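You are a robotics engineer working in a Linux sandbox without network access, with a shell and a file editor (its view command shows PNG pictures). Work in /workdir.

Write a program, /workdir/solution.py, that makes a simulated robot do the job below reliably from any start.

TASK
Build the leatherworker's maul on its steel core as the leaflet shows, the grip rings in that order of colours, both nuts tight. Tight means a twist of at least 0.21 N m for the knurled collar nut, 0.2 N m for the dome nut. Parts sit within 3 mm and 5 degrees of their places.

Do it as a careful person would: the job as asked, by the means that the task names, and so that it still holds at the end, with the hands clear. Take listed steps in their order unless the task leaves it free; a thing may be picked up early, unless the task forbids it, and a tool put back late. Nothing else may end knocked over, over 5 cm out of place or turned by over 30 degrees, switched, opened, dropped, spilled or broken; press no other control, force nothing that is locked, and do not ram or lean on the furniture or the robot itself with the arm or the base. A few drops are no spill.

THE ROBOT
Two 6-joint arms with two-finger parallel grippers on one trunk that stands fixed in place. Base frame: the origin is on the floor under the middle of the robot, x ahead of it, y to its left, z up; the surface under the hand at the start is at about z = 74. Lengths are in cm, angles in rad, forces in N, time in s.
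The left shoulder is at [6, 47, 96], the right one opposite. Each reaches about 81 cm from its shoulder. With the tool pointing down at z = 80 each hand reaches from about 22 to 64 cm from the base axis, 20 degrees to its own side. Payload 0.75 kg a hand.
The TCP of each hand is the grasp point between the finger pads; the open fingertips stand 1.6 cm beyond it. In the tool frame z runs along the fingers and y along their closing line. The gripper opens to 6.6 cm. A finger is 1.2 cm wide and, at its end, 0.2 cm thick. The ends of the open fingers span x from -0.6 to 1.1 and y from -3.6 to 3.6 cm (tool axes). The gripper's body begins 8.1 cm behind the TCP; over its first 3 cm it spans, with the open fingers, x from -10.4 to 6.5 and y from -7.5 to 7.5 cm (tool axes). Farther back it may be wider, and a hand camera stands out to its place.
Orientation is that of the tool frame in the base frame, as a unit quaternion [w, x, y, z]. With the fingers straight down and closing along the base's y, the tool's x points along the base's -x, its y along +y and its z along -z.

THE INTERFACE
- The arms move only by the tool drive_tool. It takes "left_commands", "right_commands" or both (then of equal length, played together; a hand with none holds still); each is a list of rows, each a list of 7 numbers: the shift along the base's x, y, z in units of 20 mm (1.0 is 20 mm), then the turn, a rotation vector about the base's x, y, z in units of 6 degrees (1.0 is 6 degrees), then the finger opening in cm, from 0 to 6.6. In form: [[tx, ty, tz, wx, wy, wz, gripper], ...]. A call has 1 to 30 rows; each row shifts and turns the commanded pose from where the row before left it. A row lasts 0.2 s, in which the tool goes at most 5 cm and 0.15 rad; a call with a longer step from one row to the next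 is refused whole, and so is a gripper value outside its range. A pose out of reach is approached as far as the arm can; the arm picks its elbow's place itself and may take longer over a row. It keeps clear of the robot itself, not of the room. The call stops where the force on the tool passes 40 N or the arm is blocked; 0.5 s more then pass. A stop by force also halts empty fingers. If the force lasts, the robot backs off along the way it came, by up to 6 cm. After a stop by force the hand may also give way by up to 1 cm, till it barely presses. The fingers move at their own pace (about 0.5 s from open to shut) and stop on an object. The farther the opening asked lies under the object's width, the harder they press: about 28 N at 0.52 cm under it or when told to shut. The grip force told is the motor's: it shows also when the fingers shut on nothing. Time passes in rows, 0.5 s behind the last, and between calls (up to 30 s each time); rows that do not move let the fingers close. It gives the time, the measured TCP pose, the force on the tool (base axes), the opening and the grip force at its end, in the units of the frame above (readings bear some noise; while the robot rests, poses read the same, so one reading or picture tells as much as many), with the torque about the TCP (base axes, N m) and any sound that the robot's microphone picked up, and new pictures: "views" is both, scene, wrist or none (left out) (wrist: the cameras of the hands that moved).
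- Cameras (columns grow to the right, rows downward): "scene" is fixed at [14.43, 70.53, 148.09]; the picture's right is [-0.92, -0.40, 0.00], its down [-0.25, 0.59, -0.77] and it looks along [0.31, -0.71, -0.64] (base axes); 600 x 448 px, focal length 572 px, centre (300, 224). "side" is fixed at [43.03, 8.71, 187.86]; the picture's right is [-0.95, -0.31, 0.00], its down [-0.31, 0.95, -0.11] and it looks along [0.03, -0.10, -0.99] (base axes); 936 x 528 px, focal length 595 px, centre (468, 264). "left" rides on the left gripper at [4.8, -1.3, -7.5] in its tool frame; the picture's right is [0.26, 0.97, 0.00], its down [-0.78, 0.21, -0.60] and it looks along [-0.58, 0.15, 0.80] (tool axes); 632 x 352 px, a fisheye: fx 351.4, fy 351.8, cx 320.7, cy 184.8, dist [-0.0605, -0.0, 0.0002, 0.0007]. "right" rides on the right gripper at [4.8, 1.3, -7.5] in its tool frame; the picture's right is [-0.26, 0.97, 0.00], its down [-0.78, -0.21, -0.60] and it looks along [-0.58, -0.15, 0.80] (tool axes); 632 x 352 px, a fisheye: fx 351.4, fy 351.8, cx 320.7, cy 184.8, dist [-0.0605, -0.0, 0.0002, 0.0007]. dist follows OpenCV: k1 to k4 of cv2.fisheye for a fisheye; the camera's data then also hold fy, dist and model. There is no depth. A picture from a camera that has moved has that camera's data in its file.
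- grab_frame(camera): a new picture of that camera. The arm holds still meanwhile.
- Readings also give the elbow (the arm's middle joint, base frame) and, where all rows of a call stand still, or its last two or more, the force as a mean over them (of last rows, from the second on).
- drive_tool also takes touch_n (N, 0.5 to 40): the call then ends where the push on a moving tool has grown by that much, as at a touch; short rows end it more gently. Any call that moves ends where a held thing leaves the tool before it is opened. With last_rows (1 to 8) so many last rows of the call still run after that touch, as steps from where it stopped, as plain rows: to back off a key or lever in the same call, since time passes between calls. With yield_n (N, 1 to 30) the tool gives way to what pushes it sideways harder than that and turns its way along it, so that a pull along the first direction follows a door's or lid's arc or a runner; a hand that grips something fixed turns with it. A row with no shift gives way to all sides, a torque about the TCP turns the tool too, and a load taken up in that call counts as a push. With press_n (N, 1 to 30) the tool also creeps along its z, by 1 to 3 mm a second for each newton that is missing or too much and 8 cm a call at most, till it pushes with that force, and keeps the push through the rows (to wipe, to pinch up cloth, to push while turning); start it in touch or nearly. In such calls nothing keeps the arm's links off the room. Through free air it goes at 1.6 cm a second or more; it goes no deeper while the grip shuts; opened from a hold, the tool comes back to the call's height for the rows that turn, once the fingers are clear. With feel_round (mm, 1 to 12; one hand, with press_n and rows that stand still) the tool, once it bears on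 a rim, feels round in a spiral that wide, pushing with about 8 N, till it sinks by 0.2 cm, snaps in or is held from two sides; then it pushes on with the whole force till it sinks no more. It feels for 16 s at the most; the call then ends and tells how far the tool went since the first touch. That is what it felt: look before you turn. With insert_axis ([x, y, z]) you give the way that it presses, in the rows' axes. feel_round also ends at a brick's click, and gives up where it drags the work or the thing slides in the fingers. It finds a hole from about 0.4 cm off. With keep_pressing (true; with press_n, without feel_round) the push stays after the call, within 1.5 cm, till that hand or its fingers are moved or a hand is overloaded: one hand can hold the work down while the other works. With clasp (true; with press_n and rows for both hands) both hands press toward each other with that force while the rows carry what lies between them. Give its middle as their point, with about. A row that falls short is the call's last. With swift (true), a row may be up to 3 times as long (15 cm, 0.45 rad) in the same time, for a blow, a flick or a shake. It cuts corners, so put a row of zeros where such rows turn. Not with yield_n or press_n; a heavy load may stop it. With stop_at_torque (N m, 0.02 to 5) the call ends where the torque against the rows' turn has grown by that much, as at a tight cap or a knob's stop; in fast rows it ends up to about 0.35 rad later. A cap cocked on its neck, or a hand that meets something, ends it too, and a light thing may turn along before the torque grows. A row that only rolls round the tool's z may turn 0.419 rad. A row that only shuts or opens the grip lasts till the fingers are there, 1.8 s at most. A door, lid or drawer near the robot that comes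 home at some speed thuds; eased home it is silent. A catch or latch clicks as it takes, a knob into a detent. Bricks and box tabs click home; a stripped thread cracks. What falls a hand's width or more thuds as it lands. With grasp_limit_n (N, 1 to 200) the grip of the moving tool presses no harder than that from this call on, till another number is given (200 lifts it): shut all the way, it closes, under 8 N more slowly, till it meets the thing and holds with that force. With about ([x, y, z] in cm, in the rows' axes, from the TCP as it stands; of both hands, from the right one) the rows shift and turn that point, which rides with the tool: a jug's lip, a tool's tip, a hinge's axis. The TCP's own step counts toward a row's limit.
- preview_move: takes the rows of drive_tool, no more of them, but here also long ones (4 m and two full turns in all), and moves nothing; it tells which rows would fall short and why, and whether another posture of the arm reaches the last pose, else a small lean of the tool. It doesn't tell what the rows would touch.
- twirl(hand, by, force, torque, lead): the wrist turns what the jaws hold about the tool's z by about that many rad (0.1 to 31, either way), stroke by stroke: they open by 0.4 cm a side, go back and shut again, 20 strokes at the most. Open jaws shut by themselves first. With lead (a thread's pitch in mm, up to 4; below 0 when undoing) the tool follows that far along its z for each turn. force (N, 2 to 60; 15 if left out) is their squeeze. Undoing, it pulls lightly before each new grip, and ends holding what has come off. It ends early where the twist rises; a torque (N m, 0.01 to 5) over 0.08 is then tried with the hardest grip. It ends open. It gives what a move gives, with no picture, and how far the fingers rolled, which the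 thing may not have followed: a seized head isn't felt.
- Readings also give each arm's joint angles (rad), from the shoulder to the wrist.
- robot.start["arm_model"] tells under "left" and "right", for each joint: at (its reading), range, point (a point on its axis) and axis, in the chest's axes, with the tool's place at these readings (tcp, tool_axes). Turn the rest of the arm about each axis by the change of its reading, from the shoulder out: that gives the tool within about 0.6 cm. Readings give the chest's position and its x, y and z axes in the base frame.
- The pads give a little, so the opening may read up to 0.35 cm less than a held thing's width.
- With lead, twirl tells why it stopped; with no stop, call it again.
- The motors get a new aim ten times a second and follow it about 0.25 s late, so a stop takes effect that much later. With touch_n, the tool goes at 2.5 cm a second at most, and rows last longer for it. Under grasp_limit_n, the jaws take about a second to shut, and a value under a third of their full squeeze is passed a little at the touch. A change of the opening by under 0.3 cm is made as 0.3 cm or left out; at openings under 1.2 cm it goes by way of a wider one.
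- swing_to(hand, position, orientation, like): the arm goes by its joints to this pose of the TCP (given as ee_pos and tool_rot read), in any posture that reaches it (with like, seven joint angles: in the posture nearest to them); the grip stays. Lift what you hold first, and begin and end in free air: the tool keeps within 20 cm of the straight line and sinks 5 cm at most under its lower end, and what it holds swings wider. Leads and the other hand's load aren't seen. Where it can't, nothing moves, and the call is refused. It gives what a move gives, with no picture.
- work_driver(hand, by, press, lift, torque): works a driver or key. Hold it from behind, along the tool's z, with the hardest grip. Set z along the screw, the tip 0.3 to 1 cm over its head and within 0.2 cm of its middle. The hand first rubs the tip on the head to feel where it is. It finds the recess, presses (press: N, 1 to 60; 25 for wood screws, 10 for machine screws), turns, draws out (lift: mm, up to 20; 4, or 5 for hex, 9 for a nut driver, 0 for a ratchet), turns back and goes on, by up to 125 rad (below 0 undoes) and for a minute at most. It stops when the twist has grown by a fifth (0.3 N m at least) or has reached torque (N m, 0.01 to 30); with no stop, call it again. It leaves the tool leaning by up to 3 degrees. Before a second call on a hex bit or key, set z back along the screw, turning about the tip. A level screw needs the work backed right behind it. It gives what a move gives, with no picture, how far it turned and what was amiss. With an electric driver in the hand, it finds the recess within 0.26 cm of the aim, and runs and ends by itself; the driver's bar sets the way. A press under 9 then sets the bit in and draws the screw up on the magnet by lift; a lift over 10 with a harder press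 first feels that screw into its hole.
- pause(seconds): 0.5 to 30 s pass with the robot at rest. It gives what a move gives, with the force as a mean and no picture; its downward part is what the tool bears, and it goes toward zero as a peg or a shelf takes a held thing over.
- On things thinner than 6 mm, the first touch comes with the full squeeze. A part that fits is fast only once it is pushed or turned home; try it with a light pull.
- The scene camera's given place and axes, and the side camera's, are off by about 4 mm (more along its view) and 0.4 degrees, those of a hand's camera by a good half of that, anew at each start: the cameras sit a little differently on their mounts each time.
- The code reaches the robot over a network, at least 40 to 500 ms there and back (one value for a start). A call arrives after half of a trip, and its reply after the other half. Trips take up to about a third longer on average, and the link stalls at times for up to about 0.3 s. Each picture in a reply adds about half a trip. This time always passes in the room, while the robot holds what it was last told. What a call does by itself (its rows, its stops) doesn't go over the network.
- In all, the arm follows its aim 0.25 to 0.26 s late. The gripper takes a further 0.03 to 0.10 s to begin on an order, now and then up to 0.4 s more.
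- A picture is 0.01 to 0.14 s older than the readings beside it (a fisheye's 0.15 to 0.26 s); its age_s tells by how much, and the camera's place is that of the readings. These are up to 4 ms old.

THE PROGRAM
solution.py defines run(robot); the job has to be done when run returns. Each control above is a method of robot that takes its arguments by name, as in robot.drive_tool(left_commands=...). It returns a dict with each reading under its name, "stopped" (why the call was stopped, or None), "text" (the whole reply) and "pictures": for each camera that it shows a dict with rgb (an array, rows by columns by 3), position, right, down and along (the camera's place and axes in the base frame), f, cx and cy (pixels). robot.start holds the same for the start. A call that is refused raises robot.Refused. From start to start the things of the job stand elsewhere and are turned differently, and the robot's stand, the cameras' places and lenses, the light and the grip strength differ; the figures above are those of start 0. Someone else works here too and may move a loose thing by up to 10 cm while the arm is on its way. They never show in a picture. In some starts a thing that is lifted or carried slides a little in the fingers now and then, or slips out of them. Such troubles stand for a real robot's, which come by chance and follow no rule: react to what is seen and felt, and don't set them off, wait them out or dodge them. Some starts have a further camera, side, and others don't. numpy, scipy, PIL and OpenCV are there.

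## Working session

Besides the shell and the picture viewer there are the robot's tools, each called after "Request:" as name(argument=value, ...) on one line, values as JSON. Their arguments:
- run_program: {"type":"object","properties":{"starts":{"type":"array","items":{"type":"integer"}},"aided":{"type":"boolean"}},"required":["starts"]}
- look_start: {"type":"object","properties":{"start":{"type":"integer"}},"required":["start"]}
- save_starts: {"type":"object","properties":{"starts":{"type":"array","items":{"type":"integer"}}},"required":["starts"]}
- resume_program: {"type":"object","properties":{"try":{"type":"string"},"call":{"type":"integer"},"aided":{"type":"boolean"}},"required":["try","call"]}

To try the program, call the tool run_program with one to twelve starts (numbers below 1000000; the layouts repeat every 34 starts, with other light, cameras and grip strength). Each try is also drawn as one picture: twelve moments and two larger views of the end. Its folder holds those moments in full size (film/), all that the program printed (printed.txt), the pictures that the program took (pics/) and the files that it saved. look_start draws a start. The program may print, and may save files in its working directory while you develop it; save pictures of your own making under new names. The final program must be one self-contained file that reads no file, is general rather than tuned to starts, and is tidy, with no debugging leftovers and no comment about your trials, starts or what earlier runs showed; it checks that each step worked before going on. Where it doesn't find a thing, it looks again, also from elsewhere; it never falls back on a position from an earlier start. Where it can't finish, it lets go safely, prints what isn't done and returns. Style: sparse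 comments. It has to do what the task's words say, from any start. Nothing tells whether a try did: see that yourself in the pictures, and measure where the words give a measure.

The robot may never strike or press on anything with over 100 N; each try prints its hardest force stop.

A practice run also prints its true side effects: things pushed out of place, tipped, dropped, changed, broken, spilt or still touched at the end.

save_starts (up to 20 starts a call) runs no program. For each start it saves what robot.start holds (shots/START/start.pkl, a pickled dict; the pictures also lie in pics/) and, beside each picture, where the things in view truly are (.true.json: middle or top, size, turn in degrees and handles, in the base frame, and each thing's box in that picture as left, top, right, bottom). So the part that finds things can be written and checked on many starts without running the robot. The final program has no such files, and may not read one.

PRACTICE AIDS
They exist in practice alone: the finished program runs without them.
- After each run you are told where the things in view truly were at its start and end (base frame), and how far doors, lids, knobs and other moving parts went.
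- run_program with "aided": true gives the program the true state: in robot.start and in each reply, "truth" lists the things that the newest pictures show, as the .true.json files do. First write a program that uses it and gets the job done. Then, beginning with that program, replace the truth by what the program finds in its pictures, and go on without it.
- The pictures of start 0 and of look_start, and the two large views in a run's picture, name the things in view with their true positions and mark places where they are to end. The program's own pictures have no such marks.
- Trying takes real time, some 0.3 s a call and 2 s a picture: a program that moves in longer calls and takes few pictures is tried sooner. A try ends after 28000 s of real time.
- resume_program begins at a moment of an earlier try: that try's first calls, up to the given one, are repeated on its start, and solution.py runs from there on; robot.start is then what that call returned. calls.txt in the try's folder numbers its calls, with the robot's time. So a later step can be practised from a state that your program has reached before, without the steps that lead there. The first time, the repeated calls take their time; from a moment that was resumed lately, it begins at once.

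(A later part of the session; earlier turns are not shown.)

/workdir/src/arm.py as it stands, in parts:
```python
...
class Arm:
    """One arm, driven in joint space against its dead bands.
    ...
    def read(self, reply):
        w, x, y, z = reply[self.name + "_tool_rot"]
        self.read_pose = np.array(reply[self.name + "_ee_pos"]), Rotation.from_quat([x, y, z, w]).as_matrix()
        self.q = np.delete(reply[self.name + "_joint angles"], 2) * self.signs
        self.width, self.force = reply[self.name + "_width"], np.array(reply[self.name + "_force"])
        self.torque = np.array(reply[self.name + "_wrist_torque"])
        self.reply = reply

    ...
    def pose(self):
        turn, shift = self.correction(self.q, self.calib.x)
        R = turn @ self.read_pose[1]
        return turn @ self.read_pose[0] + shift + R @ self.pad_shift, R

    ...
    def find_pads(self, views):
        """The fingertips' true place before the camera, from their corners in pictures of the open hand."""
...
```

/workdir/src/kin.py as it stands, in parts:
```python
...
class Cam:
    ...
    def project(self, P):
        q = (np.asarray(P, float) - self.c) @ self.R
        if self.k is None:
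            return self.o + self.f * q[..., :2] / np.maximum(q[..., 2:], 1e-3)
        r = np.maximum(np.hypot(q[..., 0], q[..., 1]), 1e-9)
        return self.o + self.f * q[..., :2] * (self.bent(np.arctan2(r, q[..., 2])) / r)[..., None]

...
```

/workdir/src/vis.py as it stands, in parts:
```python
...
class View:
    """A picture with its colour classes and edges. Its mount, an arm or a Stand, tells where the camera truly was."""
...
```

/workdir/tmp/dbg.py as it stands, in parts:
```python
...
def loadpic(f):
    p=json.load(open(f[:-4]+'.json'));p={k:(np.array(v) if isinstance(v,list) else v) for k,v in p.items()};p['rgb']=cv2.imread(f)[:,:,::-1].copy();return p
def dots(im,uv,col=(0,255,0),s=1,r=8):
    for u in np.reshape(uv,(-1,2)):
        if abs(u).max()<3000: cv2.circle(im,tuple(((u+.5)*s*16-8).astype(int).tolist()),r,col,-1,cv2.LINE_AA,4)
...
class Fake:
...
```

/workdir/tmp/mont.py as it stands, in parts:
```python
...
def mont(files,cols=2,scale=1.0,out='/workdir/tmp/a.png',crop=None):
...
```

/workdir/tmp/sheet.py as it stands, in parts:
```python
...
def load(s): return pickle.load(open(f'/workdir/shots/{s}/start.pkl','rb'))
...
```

```bash
cd /workdir; cat tmp/t7.py tmp/mont.py tmp/fake.py; grep -v "stock\|^   \[" runs/009_start12/log.txt | head -90 | cut -c1-230
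```

```text
exec(open('/workdir/tmp/dbg.py').read())
ims=[]
for f in sorted(glob.glob('runs/006_start*/survey.pkl')):
    W,arms=survey(f)
    for n,arm in arms.items():
        vs=[v for v in W.views if v.mount is arm]
        v=vs[-1];arm.q=v.q;arm.width=6.59
        R=v.told.R;rel=np.array([4.8,-1.3*arm.side,-7.5])
        p,R=fk(arm.shoulder,v.q)
        M=np.c_[[0.26*arm.side,0.97,0],[-.78,.21*arm.side,-.6],[-.58,.15*arm.side,.8]];u,_,vt=np.linalg.svd(M);M=u@vt
        R=v.told.R@M.T;arm.read_pose=(v.told.c-R@rel,R)
        print(f,n,arm.find_pads(vs),arm.pad_shift)
        ims.append(np.clip(np.exp(np.max([v.light for v in vs],0))*200,0,255).astype(np.uint8)[20:200,130:520])
mont([cv2.cvtColor(i,cv2.COLOR_GRAY2BGR) for i in ims],4,1.2)
import sys,cv2,numpy as np,os
def mont(files,cols=2,scale=1.0,out='/workdir/tmp/a.png',crop=None):
    ims=[]
    for f in files:
        im=cv2.imread(f) if isinstance(f,str) else f
        if crop: im=im[crop[1]:crop[3],crop[0]:crop[2]]
        im=cv2.resize(im,None,fx=scale,fy=scale,interpolation=cv2.INTER_CUBIC if scale>1 else cv2.INTER_AREA)
        if isinstance(f,str): cv2.putText(im,os.path.basename(f)[:-4],(4,14),0,.5,(0,255,255),1)
        ims.append(im)
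    h=max(i.shape[0] for i in ims);w=max(i.shape[1] for i in ims)
    ims=[cv2.copyMakeBorder(i,0,h-i.shape[0],0,w-i.shape[1],0) for i in ims]
    while len(ims)%cols: ims.append(ims[0]*0)
    cv2.imwrite(out,np.vstack([np.hstack(ims[i:i+cols]) for i in range(0,len(ims),cols)]))
if __name__=='__main__':
    mont(sys.argv[3:],int(sys.argv[1]),float(sys.argv[2]))
exec(open('/workdir/tmp/t9.py').read().split("if __name__")[0])
import traceback
V=os.environ.get('V')
def log(*a):
    if V or a[0]=='MISHAP': print(*a)
def show(*a): pass
def truth(*a): pass
def keep(*a): pass
def sounds(a): return []
MOST,HARD,LIMIT=.62,1,lambda h:200
class Bot:
    def __init__(s,start):
        s.start=start;s.r=dict(start);s.r['stopped']=None;s.calls=0;s.pics=0;s.r['text']='';s.turn=0
        s.A={n:Arm(s,n) for n in('left','right')}
        s.pose={n:fk(a.shoulder,a.q) for n,a in s.A.items()};s.q={n:a.q for n,a in s.A.items()}
        for n in s.A: s.put(n)
    def put(s,n):
        p,R=s.pose[n];x,y,z,w=Rotation.from_matrix(R).as_quat()
        s.r[n+'_ee_pos']=p;s.r[n+'_tool_rot']=[w,x,y,z];s.r[n+'_joint angles']=np.insert(s.q[n]*s.A[n].signs,2,0)
    def drive_tool(s,left_commands=None,right_commands=None,**o):
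        n='left' if left_commands else 'right';rows=np.array(left_commands or right_commands);assert len(rows)<=30
        s.calls+=1;s.r=dict(s.r);s.r['clock']+=.9
        for r in rows:
            p,R=s.pose[n];assert np.linalg.norm(r[:3])*2<=5 and np.linalg.norm(rad(r[3:6]*6))<=.15
            s.pose[n]=p+2*r[:3],rot(rad(r[3:6]*6))@R;q=ik(s.A[n].shoulder,*s.pose[n],s.q[n])
            if q is not None: s.q[n]=q
            s.r['clock']+=max(.2,np.linalg.norm(r[:3])*2/2.5*('touch_n' in o))
        s.r[n+'_width']=rows[-1,6] if rows[-1,6] else 2*s.job.todo[0].radius-.1
        s.put(n);return s.r
def lead(self,q,heading): return q
Arm.lead=lead;Arm.learn=lambda s,m:None
class Vw:
    def __init__(s,arm):
        p,R=arm.pose();s.cam=Fake(0);s.cam.c=p+R@[4.8,0,-7.5]
def fit_part(views,kind,c,a,*x,**k): return Fit(kind,c,a,[.6],[1])
def slide(v,k,c,a,r): return c
World.refind=lambda s,part,v:Fit(part.kind,part.centre,part.axis,[.6],[1])
World.identify=lambda s,*a:[]
World.sight_core=lambda *a:0
World.adjust=lambda *a:0
World.take_stock=lambda *a:0
def picture(s,name,mount):
    s.robot.pics+=1
    return Vw(mount) if name in('left','right') else None
Job.picture=picture
_foot=Job.foot_of
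def foot_of(s,kind,foot,view):
    s.robot.r['right_wrist_torque']=[0,0,.7 if kind.pitch and foot<s.seat+.02 else .15]
    return foot,.5
Job.foot_of=foot_of
if __name__=='__main__':
 for s in map(int,sys.argv[1:]):
    W,_=world(s);rb=Bot(pickle.load(open(f'shots/{s}/start.pkl','rb')));job=rb.job=Job(rb);job.world=W;t=time.time()
    for a in job.arms:
        p,R=a.pose();job.go(a,a.solve(np.r_[p[:2],104],R));job.park(a)
    job.planner=Planner(W,job.arms);job.builder=job.planner.builder
    try: job.build()
    except Trouble as e: print(s,'TROUBLE',e,traceback.format_exc(limit=-3) if V else '')
    print(s,'left',len(job.todo),'calls',rb.calls,'pics',rb.pics,'clock %.0f cpu %.0f'%(rb.r['clock'],time.time()-t),flush=True)
/workdir/runs/009_start12 12 3646 Wed Dec 30 23:27:14 2026
      T [ 49.58 -18.82  99.99] [('core', [51.0, -13.5, 86.0], 0, -90.0), ('ring', [44.6, -18.0, 75.7], 0, 98.0)]
tipview 0.8 [ 50.92 -13.37  96.8 ] [-0.53  0.14  0.08 -0.   -0.01  0.01]
      T [ 47.68 -16.95 100.21] [('core', [51.0, -13.5, 86.0], 0, -90.0), ('ring', [44.6, -18.0, 75.7], 0, 98.0)]
tipview 0.61 [ 50.92 -13.38  96.8 ] [-0.19  0.54  0.23 -0.03 -0.06  0.02]
      T [ 45.76 -15.72  99.92] [('core', [51.0, -13.5, 86.0], 0, -90.0), ('ring', [44.6, -18.0, 75.7], 0, 98.0)]
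tipview 0.81 [ 50.93 -13.38  96.8 ] [ 0.3  -0.3   0.24 -0.02 -0.03 -0.  ]
      T [ 45.74 -13.13  99.96] [('core', [51.0, -13.5, 86.0], 0, -90.0), ('nut', [44.6, -9.0, 75.9], 0, -18.0)]
tipview 0.91 [ 50.93 -13.38  96.8 ] [ 0.24 -1.29  0.56 -0.05 -0.08 -0.03]
core [ 50.88 -13.38  75.2 ] [-0.01  0.15 -0.  ] 70.1 [array([ 0.22, -0.23, -0.  ]), array([-0.  ,  0.1 , -0.11])]
fetch head [55.71 -1.47 78.5 ] [-0. -0.  1.] right True 2.22 82.5
      T [ 43.44 -10.73  88.8 ] [('core', [51.0, -13.5, 86.0], 0, -90.0), ('nut', [44.6, -9.0, 75.9], 0, -18.0)]
locate head right [-0.03  0.07  0.  ] 0.5 [1.]
fetch head [55.68 -1.4  78.5 ] [ 0. -0.  1.] right True 2.22 95.8
 at None [ 0.01 -0.01 -0.04] [-3.  -3.3  2.4] 65.0 [ 0.87  0.93  1.37  1.19 -0.53 -0.85]
 width 5.53 [ 0.    0.05 -0.02] 25.1
      T [54.55 -1.7  83.32] [('head', [55.6, -1.6, 81.5], 0, -5.0), ('ring', [53.9, 6.4, 75.7], 0, 162.0)]
 held [-0.15 -0.05 -0.01] [-0.02 -0.9   0.04] 0.55 [0.57] 5.53 1
      T [ 50.08 -13.63 104.13] [('head', [51.0, -13.3, 102.2], 1, 2.0), ('core', [51.0, -13.5, 86.0], 0, -90.0)]
 held [0.   0.02 0.1 ] [-0.09  0.94  0.18] 0.65 [0.59] 5.53 1
      T [ 50.03 -13.23 102.82] [('head', [50.9, -13.6, 101.0], 0, -39.0), ('core', [51.0, -13.5, 86.0], 0, -90.0)]
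 held [ 0.06 -0.07  0.03] [-0.25  0.77  0.53] 0.52 [0.59] 5.53 6
 tip [0 0] [ 50.93 -13.38  96.8 ] [0. 0. 0.]
 over True (0, 0) -50.0 [ 0.95  0.42  1.49 -1.21  1.1   1.73]
  sink [-0.02 -0.02  0.6 ] [ 0.86 -0.52 -0.6 ]
  sink [-0.07 -0.02  0.41] [-0.12  0.84  0.1 ]
  sink [-0.09 -0.01  0.14] [ 0.74 -0.68  0.9 ]
  sink [-0.06 -0.01 -0.3 ] [-1.82 -0.76 -0.8 ]
  sink [-0.06 -0.02 -0.58] [-1.98 -0.64 -1.7 ]
  sink [ 0.01  0.01 -0.89] [-2. -0. -2.]
      T [ 50.03 -13.02 100.97] [('head', [50.9, -13.5, 99.1], 3, -38.0), ('core', [51.0, -13.5, 86.0], 0, -90.0)]
 held [-0.03 -0.01 -0.01] [ 0.09 -0.54 -0.19] 0.59 [0.57] 5.53 1
 in [-0.03 -0.16 -0.89] [-1.6 -1.2 -2. ]
 down 16.05 None [-0.12 -0.05 -0.26] [ 0.7 -0.7  0.4]
 down 11.2 None [-0.17 -0.01 -0.16] [1.2 0.8 1.2]
 down 6.35 None [-0.04 -0.03  0.02] [-3.1 -4.5  0.7]
 down 1.5 None [-0.09  0.02 -0.01] [-2.9 -3.8  0.3]
      T [ 49.93 -13.04  81.76] [('head', [50.9, -13.5, 79.9], 1, -38.0), ('core', [51.0, -13.5, 86.0], 0, -90.0)]
 held [-0.02  0.05 -0.07] [ 0.32 -0.19 -0.69] 0.56 [0.59] 5.53 1
 down [-0.05 -0.01 -0.11] [ 2.3  4.  -4.8]
      T [ 45.85 -12.25  82.82] [('core', [51.0, -13.5, 86.0], 0, -90.0), ('head', [51.0, -13.6, 79.5], 0, -38.0)]
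 foot head 1.0 [-0.22  0.08 -0.14] 0.62 [0.7]
fetch plate [43.72 -0.74 75.6 ] [ 0. -0.  1.] right True 2.17 143.9
      T [40.09 -0.01 81.34] [('plate', [43.8, -0.9, 75.6], 0, 122.0), ('ring', [40.0, 5.5, 75.7], 0, 81.0)]
locate plate right [ 0.08 -0.    0.  ] 0.26 [1.]
      T [39.08 -2.68 80.08] [('plate', [43.8, -0.9, 75.6], 0, 122.0), ('ring', [40.0, 5.5, 75.7], 0, 81.0)]
identify plate right [43.62 -0.7  75.73] [-0.  0.  1.] [0.29 0.65] [(array([-0., -0.,  1.]), np.float64(0.33)), (array([-0.9, -0.4, -0. ]), np.float64(0.09)), (array([-0.7, -0.7,  0. ]), np.float64(0.09)), (array([1., 0., 0.]), np
      T [42.14 -2.25 82.15] [('plate', [43.8, -0.9, 75.6], 0, 122.0), ('nut', [44.6, -9.0, 75.9], 0, -18.0)]
identify plate right [43.63 -0.7  75.72] [-0. -0.  1.] [0.29 0.65 0.53] [(array([ 0., -0.,  1.]), np.float64(0.31)), (array([-0.9, -0.4,  0. ]), np.float64(0.1)), (array([-0.7, -0.7,  0.1]), np.float64(0.11)), (array([1., 0., 0.])
fetch plate [43.63 -0.7  75.72] [-0. -0.  1.] right True 2.18 153.8
 at None [-0.09 -0.07 -0.02] [-0.5 -1.2  1.3] 45.0 [ 1.11  0.98  1.16 -0.9   0.98  1.82]
 width 4.48 [-0.21 -0.17 -0.02] 24.6
      T [43.16 -0.54 81.17] [('plate', [43.9, -0.9, 79.4], 1, 123.0), ('ring', [40.0, 5.5, 75.7], 0, 81.0)]
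 held [ 0.13 -0.06  0.04] [-0.54  0.23  0.54] 0.66 [0.9] 4.48 1
      T [ 50.31 -13.71 100.75] [('plate', [50.9, -13.5, 99.1], 0, 170.0), ('core', [51.0, -13.5, 86.0], 0, -90.0)]
 held [0.   0.04 0.05] [ 0.07 -0.05 -0.07] 0.49 [0.92] 4.48 6
      T [ 50.76 -13.94  99.78] [('plate', [51.1, -13.4, 98.1], 0, -150.0), ('core', [51.0, -13.5, 86.0], 0, -90.0)]
 held [ 0.06 -0.03 -0.  ] [-0.13 -0.26  0.13] 0.54 [0.86] 4.48 1
 tip [0.27 1.  ] [ 50.92 -13.4   96.8 ] [-0.03 -0.01  0.  ]
 over True (0, 0) 40.0 [ 0.42  0.38  1.46  0.81  0.91 -1.3 ]
  sink [ 0.02 -0.04  0.47] [ 0.9 -0.3  0.4]
  sink [-0.04 -0.01 -0.1 ] [-3.38  1.16  0.1 ]
  sink [-0.03  0.01 -0.17] [-0.38 -0.84  1.2 ]
  sink [-0.02  0.02 -0.56] [-1.06 -0.08  0.8 ]
  sink [-0.05  0.03 -0.77] [-0.2 -0.6  0.5]
      T [ 50.65 -14.    98.  ] [('plate', [51.0, -13.5, 96.3], 2, -150.0), ('core', [51.0, -13.5, 86.0], 0, -90.0)]
 held [ 0.   -0.01 -0.04] [ 0.06  0.26 -0.07] 0.5 [0.82] 4.48 1
 in [-0.08  0.09 -0.83] [ 0.2 -0.6  0.5]
 down 16.63 None [ 0.01 -0.    0.14] [ 0.3  0.5 -0.4]
 down 12.37 None [-0.08  0.04  0.05] [1.3 0.3 0. ]
 down 8.1 None [ 0.02 -0.08  0.11] [ 0.8  1.2 -0.1]
      T [ 50.7  -14.07  85.42] [('core', [51.0, -13.5, 86.0], 0, -90.0), ('plate', [51.1, -13.6, 83.8], 0, -150.0)]
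 held [-0.02  0.02 -0.01] [ 0.14 -0.26 -0.13] 0.51 [0.9] 4.48 1
 down [-0.06 -0.11 -0.07] [0.8 0.7 3.1]
      T [ 49.41 -18.44  85.87] [('core', [51.0, -13.5, 86.0], 0, -90.0), ('plate', [51.1, -13.6, 83.2], 0, -150.0)]
 foot plate 7.6 [-0.02 -0.05  0.05] 0.43 [1.]
fetch collar nut [44.52 -8.86 75.9 ] [ 0. -0.  1.] right True 2.28 200.2
      T [ 41.27 -11.33  81.74] [('nut', [44.6, -9.0, 75.9], 0, -18.0), ('ring', [44.6, -18.0, 75.7], 0, 98.0)]
locate collar nut right [-0.04  0.09  0.  ] 0.68 [1.]
fetch collar nut [44.48 -8.77 75.9 ] [-0. -0.  1.] right True 2.29 204.5
 at None [-0.06  0.04  0.1 ] [-3.4 -3.3  2.4] 50.0 [ 0.87  0.67  1.93  0.8  -0.4  -0.49]
 width 3.11 [-0.    0.11  0.13] 25.6
      T [43.77 -9.17 80.61] [('nut', [44.4, -9.1, 79.2], 0, -18.0), ('head', [51.0, -13.6, 79.5], 0, -38.0)]
 held [ 0.02 -0.07 -0.08] [ 0.12  2.79 -0.14] 0.46 [0.86] 3.11 1
      T [ 50.24 -13.9  101.11] [('nut', [50.8, -13.7, 99.8], 3, -11.0), ('core', [51.0, -13.5, 86.0], 0, -90.0)]
 held [-0.15 -0.    0.08] [-0.15 -2.61  0.18] 0.58 [0.77] 3.11 1
      T [ 50.48 -13.39  99.97] [('nut', [51.0, -13.6, 98.6], 1, -51.0), ('core', [51.0, -13.5, 86.0], 0, -90.0)]
 held [-0.09  0.03  0.06] [ 0.24  0.72 -0.29] 0.53 [0.75] 3.11 1
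 tip [0. 1.] [ 50.96 -13.42  96.8 ] [ 0.03 -0.04 -0.  ]
 over True (0, 0) -40.0 [ 0.85  0.37  1.53 -0.9   0.85  1.41]
```

```bash
cd /workdir; cat tmp/dbg.py; cat runs/009_start5/pics/009_left.json; python3 tmp/mont.py 4 0.7 runs/009_start5/pics/0{09,12,14,17,19,21,24,26}_left.png runs/009_start21/pics/0{09,12,14,17,19,22,24,27}_left.png
```

```text
import sys,pickle,json,glob,os,time
sys.path.insert(0,'/workdir/tmp')
for f in ('kin','vis','arm','world','find','plan','job'):
    if os.path.exists(f'/workdir/src/{f}.py'): exec(compile(open(f'/workdir/src/{f}.py').read(),f'/workdir/src/{f}.py','exec'))
from mont import mont
from tab import things
rad=np.radians
np.set_printoptions(precision=2,suppress=True,linewidth=190)
def loadpic(f):
    p=json.load(open(f[:-4]+'.json'));p={k:(np.array(v) if isinstance(v,list) else v) for k,v in p.items()};p['rgb']=cv2.imread(f)[:,:,::-1].copy();return p
def dots(im,uv,col=(0,255,0),s=1,r=8):
    for u in np.reshape(uv,(-1,2)):
        if abs(u).max()<3000: cv2.circle(im,tuple(((u+.5)*s*16-8).astype(int).tolist()),r,col,-1,cv2.LINE_AA,4)
def draw(im,cam,kind,c,a,col=(0,255,0),s=1):
    P,n,b=outline(cam,kind,np.array(c,float),a); dots(im,cam.project(P),col,s,max(8,int(5*s)))
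def tkinds(t):
    n=t['name']
    if 'ring' in n: return {3.0:['black ring'],3.2:['brown ring'],3.4:['red ring','beige ring']}.get(t['size'][0],[])
    return {'maul head':['head'],'head plate':['plate'],'brass pommel':['pommel'],'knurled collar nut':['collar nut'],'dome nut':['dome nut']}.get(n,[])
class Fake:
    def __init__(s,start): s.start=start
def survey(path,use=('scene','side','left','right')):
    d=pickle.load(open(path,'rb'));rb=Fake(d['start']);arms={n:Arm(rb,n) for n in('left','right')};W=World()
    for n,q,pic in d['shots']:
        if n not in use: continue
        if q is not None: arms[n].q=q
        W.views.append(View(pic,arms.get(n) or Stand()))
    return W,arms
{"position": [19.71, 38.58, 107.91], "right": [-0.2556, 0.9668, 0.0082], "down": [0.819, 0.2119, 0.533], "along": [0.5136, 0.1429, -0.846], "f": 351.4, "cx": 320.7, "cy": 184.8, "fy": 351.8, "dist": [-0.0605, -0.0, 0.0002, 0.0007], "model": "fisheye", "age_s": 0.191}
```

View /workdir/tmp/a.png

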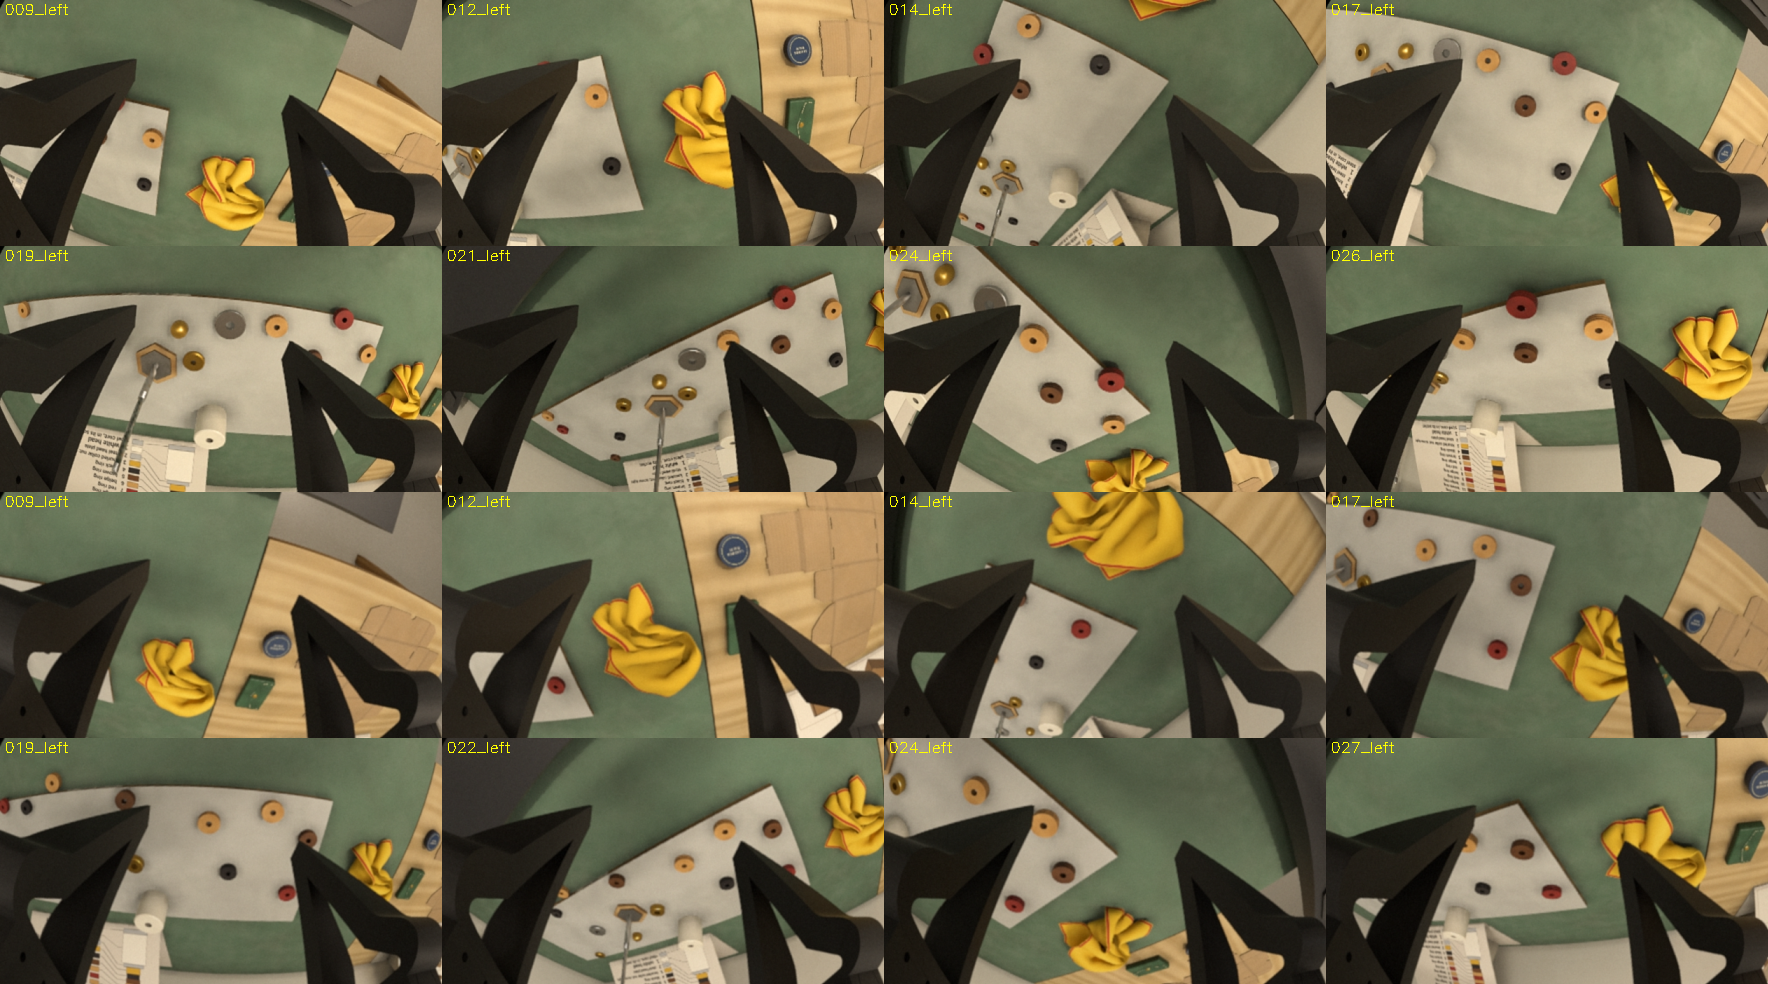

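```bash
cd /workdir; cat > tmp/t11.py <<'E'
exec(open('/workdir/tmp/dbg.py').read())
ims=[]
def pads(run,n):
    st=pickle.load(open('shots/0/start.pkl','rb'));arm=Arm(Fake(st),n)
    fs=sorted(glob.glob(f'{run}/pics/*_{n}.png'))[1:9]
    if len(fs)<8: return
    vs=[View(loadpic(f),arm) for f in fs]
    v=vs[-1];arm.width=6.59
    rel=np.array([4.8,-1.3*arm.side,-7.5])
    M=np.c_[[0.26*arm.side,0.97,0],[-.78,.21*arm.side,-.6],[-.58,.15*arm.side,.8]];u,_,vt=np.linalg.svd(M);M=u@vt
    R=v.told.R@M.T;arm.read_pose=(v.told.c-R@rel,R)
    p,R=arm.pose()
    corners = p + ([0.9, 0, 1.42] + np.outer([-0.5, 0.5], [0, 6.59, 0])) @ R.T
    print(run,n,arm.find_pads(vs),arm.pad_shift)
    im=cv2.cvtColor(np.clip(np.exp(np.max([v.light for v in vs],0))*200,0,255).astype(np.uint8),cv2.COLOR_GRAY2BGR)
    dots(im,v.cam.project(corners))
    p,R=arm.pose()
    dots(im,v.cam.project(p + ([0.9, 0, 1.42] + np.outer([-0.5, 0.5], [0, 6.59, 0])) @ R.T),(0,0,255))
    ims.append(im[20:200,130:520])
for r in sorted(glob.glob('runs/009_*')):
    for n in('left','right'): pads(r,n)
mont(ims,4,1.2)
E
python3 tmp/t11.py
```

```text
runs/009_start0 left True [ 0.01 -0.14 -0.  ]
runs/009_start0 right True [ 0.2   0.04 -0.13]
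runs/009_start11 left True [ 0.01 -0.2   0.22]
runs/009_start11 right True [ 0.22  0.1  -0.11]
runs/009_start12 left True [ 0.26 -0.2   0.08]
runs/009_start12 right True [-0.01  0.06 -0.18]
runs/009_start16 left True [-0.31  0.01  0.57]
runs/009_start16 right True [0.14 0.11 0.29]
runs/009_start2 left True [ 0.14 -0.21 -0.41]
runs/009_start2 right True [ 0.02  0.11 -0.22]
runs/009_start21 left True [-0.37 -0.07  0.06]
runs/009_start3 left True [-0.08 -0.21  0.02]
runs/009_start3 right True [-0.34  0.08  0.25]
runs/009_start31 left True [0.03 0.34 0.14]
runs/009_start31 right True [-0.02  0.05 -0.22]
runs/009_start4 left True [-0.2  -0.27 -0.06]
runs/009_start4 right True [-0.03  0.03  0.36]
runs/009_start5 left False [0. 0. 0.]
```

View /workdir/tmp/a.png

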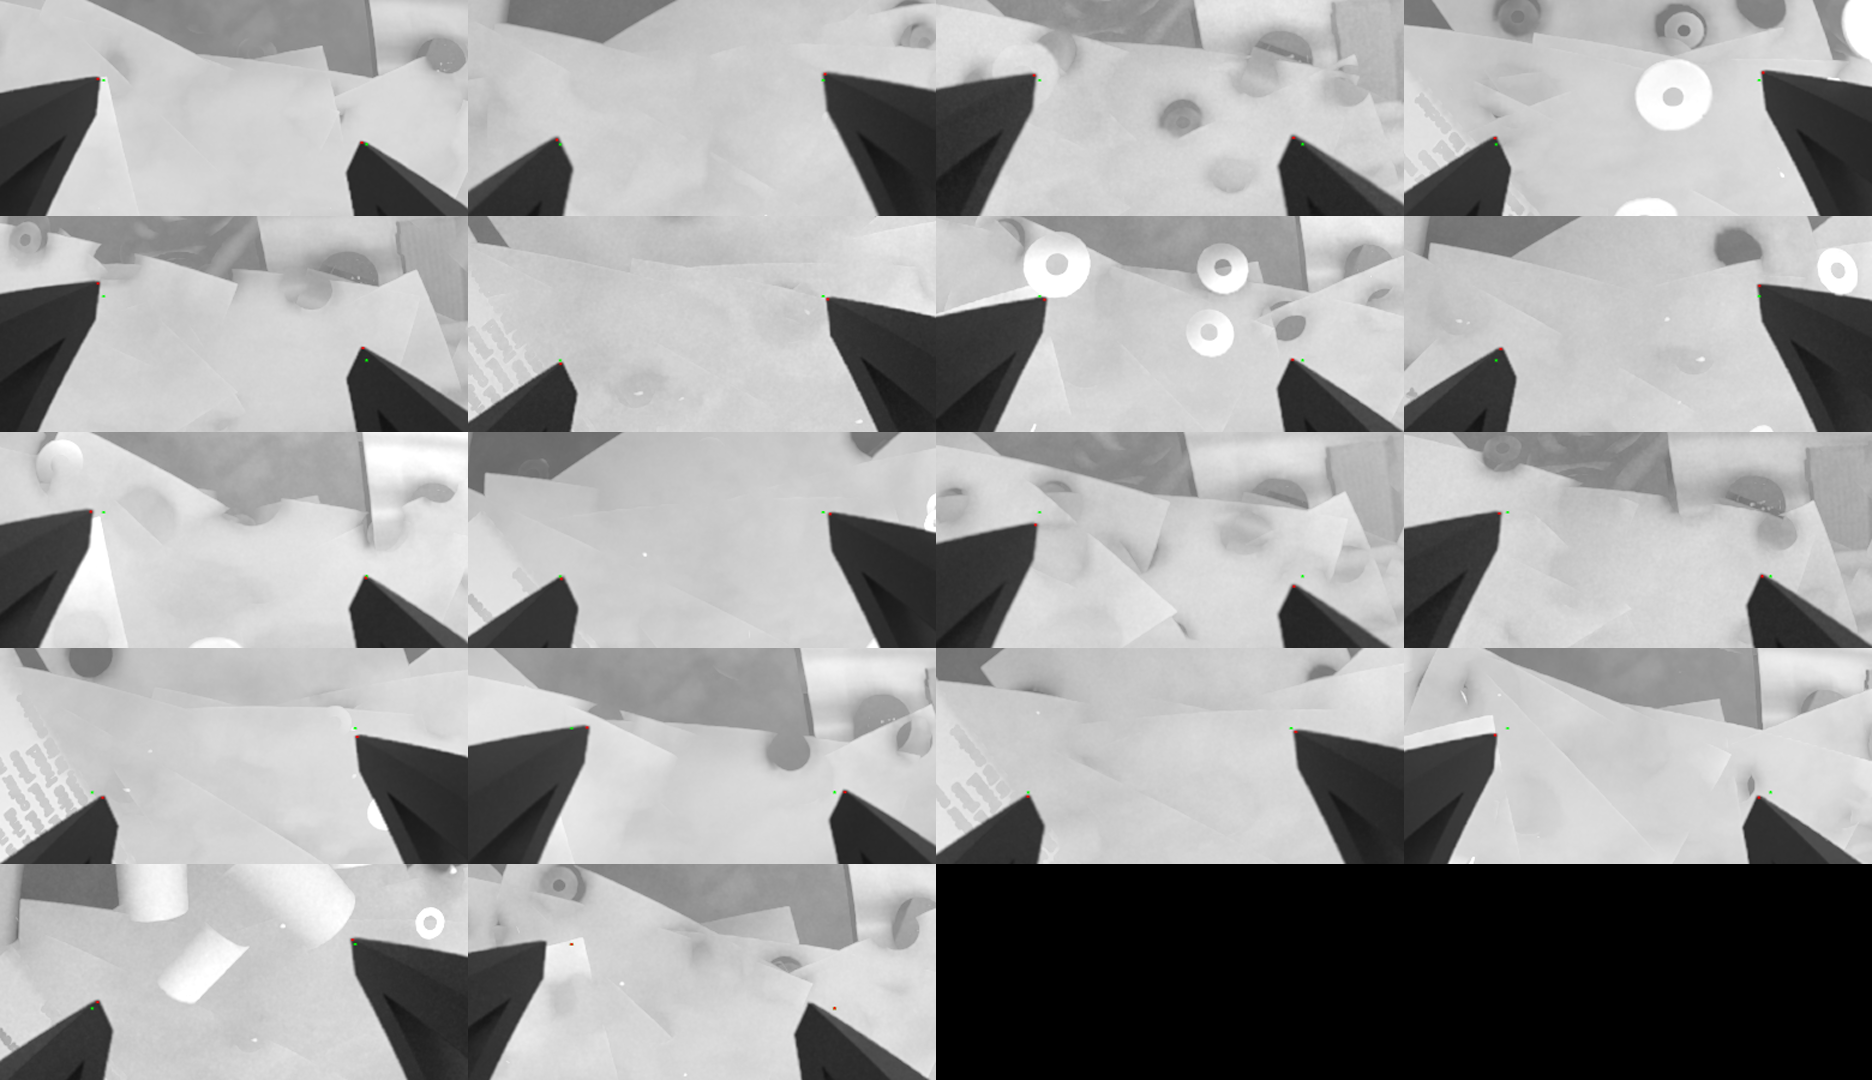

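```bash
cd /workdir; grep -n "sweep" runs/009_start12/log.txt; awk '/sweep/{c++} c==1' runs/009_start12/log.txt | grep -v "^   \[" | sed -n '58,100p' | cut -c1-200; echo; awk '/sweep/{c++} c==2' runs/009_start12/log.txt | grep -v "^   \[" | tail -n 52 | cut -c1-200; head -5 runs/009_start12/calls.txt; tail -n 3 runs/009_start12/calls.txt
```

```text
175:sweep 75.0 [ 75. -75.]
775:sweep 80.0 [ 75. -75.]
     None [-0.08  0.06  0.03] [-0.08  0.07  0.24] [ 5.3  2.8 -4.9] [ 0.12 -0.08  0.08] 3.11 []
     None [-0.11  0.04  0.05] [-0.24 -0.12  0.47] [-0.9 -1.4  1. ] [0.02 0.06 0.08] 3.11 []
     None [-0.03  0.03  0.04] [-0.14 -0.11  0.07] [-2.2 -3.3  0.7] [0.07 0.08 0.12] 3.11 []
     None [ 0.04 -0.01  0.06] [-0.11  0.06  0.01] [-1.9 -5.1  0.2] [ 0.07 -0.05  0.16] 3.11 []
      T [ 51.27 -14.2   85.3 ] [('core', [51.0, -13.5, 86.0], 0, -92.0), ('nut', [51.0, -13.5, 84.4], 0, 164.0)]
 foot collar nut 8.41 [-0.05 -0.15  0.03] 0.32 [0.98]
13 foot 8.42 True w 3.11 25.2 [-8.5 -4.   2.8] [-0.05 -0.03 -0.1 ] 461.6
     None [-0.1   0.02  0.06] [-0.26 -0.49  0.62] [ 5.1  1.2 -3.8] [-0.03 -0.08  0.16] 3.11 []
     None [-0.1   0.07  0.08] [-0.45 -0.31  0.16] [ 4.4  3.2 -4.5] [ 0.06 -0.17  0.08] 3.11 []
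     None [-0.09  0.04  0.11] [-0.37  0.24  0.12] [-1.2 -1.5  0.9] [0.   0.07 0.09] 3.11 []
     None [-0.03  0.09  0.09] [-0.12 -0.1   0.24] [-0.6 -2.9  0.6] [0.06 0.08 0.15] 3.11 []
     None [0.04 0.05 0.07] [-0.11 -0.03  0.19] [-3.1 -4.8  2.4] [-0.02 -0.01  0.2 ] 3.11 []
      T [ 51.26 -14.27  85.24] [('core', [51.0, -13.5, 86.0], 0, -92.0), ('nut', [51.0, -13.5, 84.3], 0, 14.0)]
 foot collar nut 8.35 [-0.06 -0.17 -0.02] 0.35 [0.98]
14 foot 8.34 True w 3.1 24.8 [-5.6 -3.1  3.1] [-0.09 -0.02  0.01] 478.9
     None [-0.11 -0.01  0.08] [ 0.   -0.31  0.28] [ 4.5  1.1 -4. ] [ 0.11 -0.1   0.13] 3.1 []
     None [-0.06  0.09  0.09] [-0.13 -0.32  0.37] [ 1.9 -0.3 -3.8] [-0.02 -0.13  0.16] 3.1 []
     None [-0.08  0.12  0.1 ] [-0.6  -0.29  0.59] [-1.6 -1.9  1.4] [-0.07  0.11  0.28] 3.1 []
     None [-0.02  0.15  0.11] [-0.26 -0.09  0.42] [-2.9 -2.5  2.2] [0.09 0.05 0.22] 3.11 []
     None [-0.03  0.19  0.17] [-0.49 -0.    0.48] [-2.6 -4.   1.5] [0.1  0.01 0.35] 3.11 []
      T [ 46.85 -10.09  86.29] [('core', [51.0, -13.5, 86.0], 0, -92.0), ('nut', [51.0, -13.5, 84.3], 0, -58.0)]
 foot collar nut 8.4 [ 0.04 -0.05  0.1 ] 0.48 [1.]
fetch black ring [ 35.11 -33.83  74.55] [0. 0. 1.] right True 1.01 490.7
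      T [ 32.93 -34.73  81.11] [('ring', [35.2, -33.9, 74.5], 0, 50.0), ('nut', [48.5, -30.0, 76.2], 0, 176.0)]
locate black ring right [ 0.01  0.11 -0.  ] 0.6 [1.]
fetch black ring [ 35.12 -33.72  74.55] [0. 0. 1.] right True 1.01 502.7
 at None [-0.05 -0.02 -0.05] [-2.1 -0.6  1.2] 35.0 [ 0.35  0.35  2.64 -0.17 -0.46  0.04]
 width 2.84 [ 0.04 -0.01 -0.04] 25.3
      T [ 35.   -33.85  79.66] [('ring', [35.3, -34.0, 78.1], 1, 50.0), ('nut', [48.5, -30.0, 76.2], 0, 176.0)]
 held [ 0.07 -0.06  0.07] [-0.05 -0.92  0.04] 0.74 [0.79] 2.84 1
      T [ 50.74 -13.54 100.77] [('ring', [50.8, -13.7, 99.3], 1, 17.0), ('core', [51.0, -13.5, 86.0], 0, -92.0)]
 held [ 0.03 -0.   -0.02] [-0.18  0.25  0.12] 0.75 [0.83] 2.84 1
      T [ 50.74 -13.55 100.1 ] [('ring', [50.9, -13.6, 98.6], 0, 57.0), ('core', [51.0, -13.5, 86.0], 0, -92.0)]
 held [-0.    0.01  0.01] [ 0.17 -0.28 -0.12] 0.72 [0.75] 2.84 1
 tip [0.73 0.43] [ 50.97 -13.4   96.8 ] [ 0.02  0.01 -0.  ]
 over True (0, 0) 0.0 [ 0.62  0.32  1.47  0.05  0.74 -0.02]
  sink [ 0.01 -0.04  0.64] [-3.72  0.04 -0.4 ]
  sink [ 0.08 -0.03  0.59] [-4.54 -0.22 -0.3 ]
  sink [0.19 0.01 0.37] [-2.36  0.02  0.7 ]
  sink [0.23 0.03 0.19] [-2.9 -0.2  0.5]
  sink [ 0.18  0.08 -0.04] [-3.46  0.22 -0.3 ]
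  sink [ 0.21  0.08 -0.08] [-1.54  0.28  2.  ]
  sink [ 0.28  0.08 -0.12] [-4.02  0.64  2.8 ]

     None [ 0.01 -0.    0.09] [ 0.02 -0.17  0.13] [-2.  -5.8  0.9] [-0.03  0.    0.16] 2.5 []
      T [ 51.33 -14.4   97.56] [('nut', [51.0, -13.5, 97.0], 0, 43.0), ('pommel', [51.0, -13.5, 95.3], 0, 152.0)]
 foot dome nut 20.83 [-0.03 -0.03 -0.03] 0.17 [0.86]
10 foot 20.83 True w 2.48 25.0 [-1.3 -2.2  2.4] [-0.02 -0.02  0.02] 1310.7
     None [-0.1  -0.01  0.  ] [-0.09 -0.13  0.46] [ 5.4  2.8 -2.9] [ 0.08 -0.06  0.13] 2.48 []
     None [-0.01  0.01  0.04] [ 0.05 -0.32  0.16] [ 5.3  3.2 -3.4] [-0.01 -0.1   0.04] 2.5 []
     None [-0.02  0.03  0.03] [-0.12 -0.29 -0.05] [-1.6 -1.6  2.2] [-0.15  0.06  0.09] 2.5 []
     None [0.03 0.03 0.03] [-0.13 -0.41  0.03] [-2.  -4.1  2.2] [-0.02  0.08  0.17] 2.5 []
     None [ 0.04 -0.05  0.03] [ 0.18 -0.14 -0.07] [-3.5 -5.5  0.9] [-0.02 -0.04  0.13] 2.5 []
      T [ 51.26 -14.35  97.47] [('nut', [51.0, -13.5, 97.0], 0, -105.0), ('pommel', [51.0, -13.6, 95.3], 0, 152.0)]
 foot dome nut 20.77 [-0.03 -0.05 -0.03] 0.23 [0.88]
11 foot 20.77 True w 2.48 24.4 [-7.7 -2.5  1.5] [ 0.07  0.02 -0.16] 1327.7
     None [-0.05  0.    0.01] [ 0.08 -0.1   0.29] [ 4.9  0.2 -2.2] [0.02 0.07 0.12] 2.48 []
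     None [-0.02  0.04  0.03] [-0.09 -0.41  0.12] [ 3.7  0.6 -3.2] [-0.02 -0.12  0.04] 2.48 []
     None [-0.01  0.01  0.05] [-0.07 -0.1   0.01] [-2.4 -1.9  1.6] [-0.15  0.03  0.12] 2.48 []
     None [0.03 0.01 0.06] [-0.03 -0.16  0.1 ] [-1.6 -3.7  0.4] [-0.07  0.02  0.15] 2.48 []
     None [ 0.01 -0.03  0.06] [ 0.1  -0.19  0.21] [-1.6 -5.6  1.1] [-0.03 -0.05  0.14] 2.48 []
      T [ 51.28 -14.43  97.38] [('nut', [51.0, -13.5, 96.9], 0, 106.0), ('pommel', [51.0, -13.5, 95.3], 0, 152.0)]
 foot dome nut 20.72 [-0.03  0.04  0.02] 0.19 [0.93]
12 foot 20.72 True w 2.5 25.2 [-4.  -2.3  2.1] [-0.11  0.1   0.15] 1345.8
     None [-0.09  0.04 -0.02] [ 0.13 -0.36  0.5 ] [ 4.7  1.7 -3.2] [ 0.1  -0.01  0.14] 2.5 []
     None [-0.03 -0.02  0.01] [-0.13 -0.14  0.2 ] [ 4.7  2.6 -3.1] [ 0.03 -0.15  0.07] 2.5 []
     None [0.05 0.03 0.01] [-0.1  -0.27  0.26] [-0.7 -1.4  1.7] [-0.05  0.09  0.09] 2.5 []
     None [ 0.08  0.03 -0.  ] [-0.1  -0.15  0.19] [-2.1 -3.7  2. ] [-0.07  0.06  0.17] 2.5 []
     None [ 0.08 -0.05  0.  ] [ 0.03 -0.08 -0.04] [-2.4 -5.8  0.8] [0.1  0.02 0.18] 2.5 []
      T [ 51.34 -14.4   97.22] [('nut', [51.0, -13.5, 96.9], 0, -43.0), ('pommel', [51.0, -13.5, 95.3], 0, 151.0)]
 foot dome nut 20.67 [-0.04 -0.   -0.01] 0.17 [0.9]
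13 foot 20.67 True w 2.5 25.3 [-0.8 -1.2  3.2] [-0.01 -0.09  0.  ] 1365.1
     None [-0.07 -0.04  0.05] [ 0.18 -0.31  0.43] [ 5.3  2.1 -2.8] [ 0.08 -0.02  0.15] 2.5 []
     None [-0.04  0.01  0.04] [ 0.32 -0.66  0.03] [ 5.3  3.8 -2.7] [ 0.09 -0.11  0.13] 2.5 []
     None [-0.03  0.03  0.05] [ 0.   -0.41  0.03] [-0.8 -2.1  2. ] [-0.13  0.04  0.11] 2.5 []
     None [0.   0.03 0.06] [ 0.12 -0.33 -0.07] [ 0.1 -3.7  1.4] [-0.03  0.    0.17] 2.5 []
     None [-0.03  0.07  0.07] [-0.1  -0.3   0.22] [-2.2 -4.5  1.3] [ 0.03 -0.07  0.26] 2.48 []
      T [ 51.34 -14.35  97.26] [('nut', [51.0, -13.5, 96.8], 0, 179.0), ('pommel', [51.1, -13.5, 95.3], 0, 147.0)]
 foot dome nut 20.62 [-0.03 -0.04 -0.02] 0.18 [0.9]
14 foot 20.62 True w 2.5 25.3 [-7.9 -3.   0.5] [-0.02 -0.06 -0.11] 1382.2
     None [-0.07 -0.03 -0.01] [-0.08 -0.03  0.23] [ 4.5  1.3 -3.8] [ 0.04 -0.01  0.2 ] 2.52 []
     None [-0.06  0.04  0.03] [-0.18 -0.53  0.33] [ 6.1  3.1 -2.7] [ 0.09 -0.17  0.17] 2.52 []
     None [-0.08  0.03 -0.01] [-0.15 -0.45  0.05] [-2.3 -1.8  2.6] [-0.07  0.11  0.21] 2.5 []
     None [-0.17  0.06 -0.  ] [ 0.08 -0.23  0.36] [-0.9 -3.7  1.5] [0.01 0.04 0.23] 2.48 []
     None [-0.07  0.07 -0.01] [ 0.01 -0.25  0.33] [-2.9 -4.3  0.1] [0.03 0.02 0.27] 2.5 []
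      T [ 51.24 -14.44  97.26] [('nut', [51.0, -13.5, 96.8], 0, 172.0), ('pommel', [51.1, -13.5, 95.3], 0, 142.0)]
 foot dome nut 20.57 [-0.03 -0.03  0.04] 0.21 [0.9]
15 foot 20.57 False w 2.5 25.2 [-1.4 -0.2  2. ] [-0.12 -0.05 -0.1 ] 1402.7
     None [-0.07  0.05 -0.05] [ 0.19 -0.46  0.13] [ 6.1  1.6 -2.9] [ 0.06 -0.03  0.29] 2.52 []
     None [-0.03  0.04 -0.04] [ 0.15 -0.44  0.35] [ 3.3  2.2 -3.5] [ 0.01 -0.11  0.2 ] 2.5 []
     None [ 0.04  0.08 -0.06] [-0.17 -0.27  0.36] [-1.6 -2.1 -0.1] [-0.09  0.08  0.18] 2.48 []
     None [-0.02  0.06 -0.06] [ 0.15 -0.31  0.26] [-0.8 -2.9 -0.6] [-0.03  0.05  0.32] 2.5 []
     None [ 0.03  0.07 -0.02] [ 0.05 -0.08  0.11] [-3.  -3.8 -0.3] [ 0.14 -0.03  0.24] 2.5 []
      T [ 46.81 -10.23  98.16] [('nut', [51.0, -13.5, 96.8], 0, 167.0), ('pommel', [51.1, -13.5, 95.3], 0, 138.0)]
 foot dome nut 20.6 [-0.01  0.04 -0.  ] 0.35 [1.]
END 1423.1 Thu Dec 31 00:16:33 2026 43.23
1 1.3 s drive_tool
2 5.6 s drive_tool
3 6.8 s drive_tool
4 10.3 s drive_tool
5 10.6 s grab_frame
800 1414.8 s grab_frame
801 1421.7 s drive_tool
802 1423.1 s drive_tool
```

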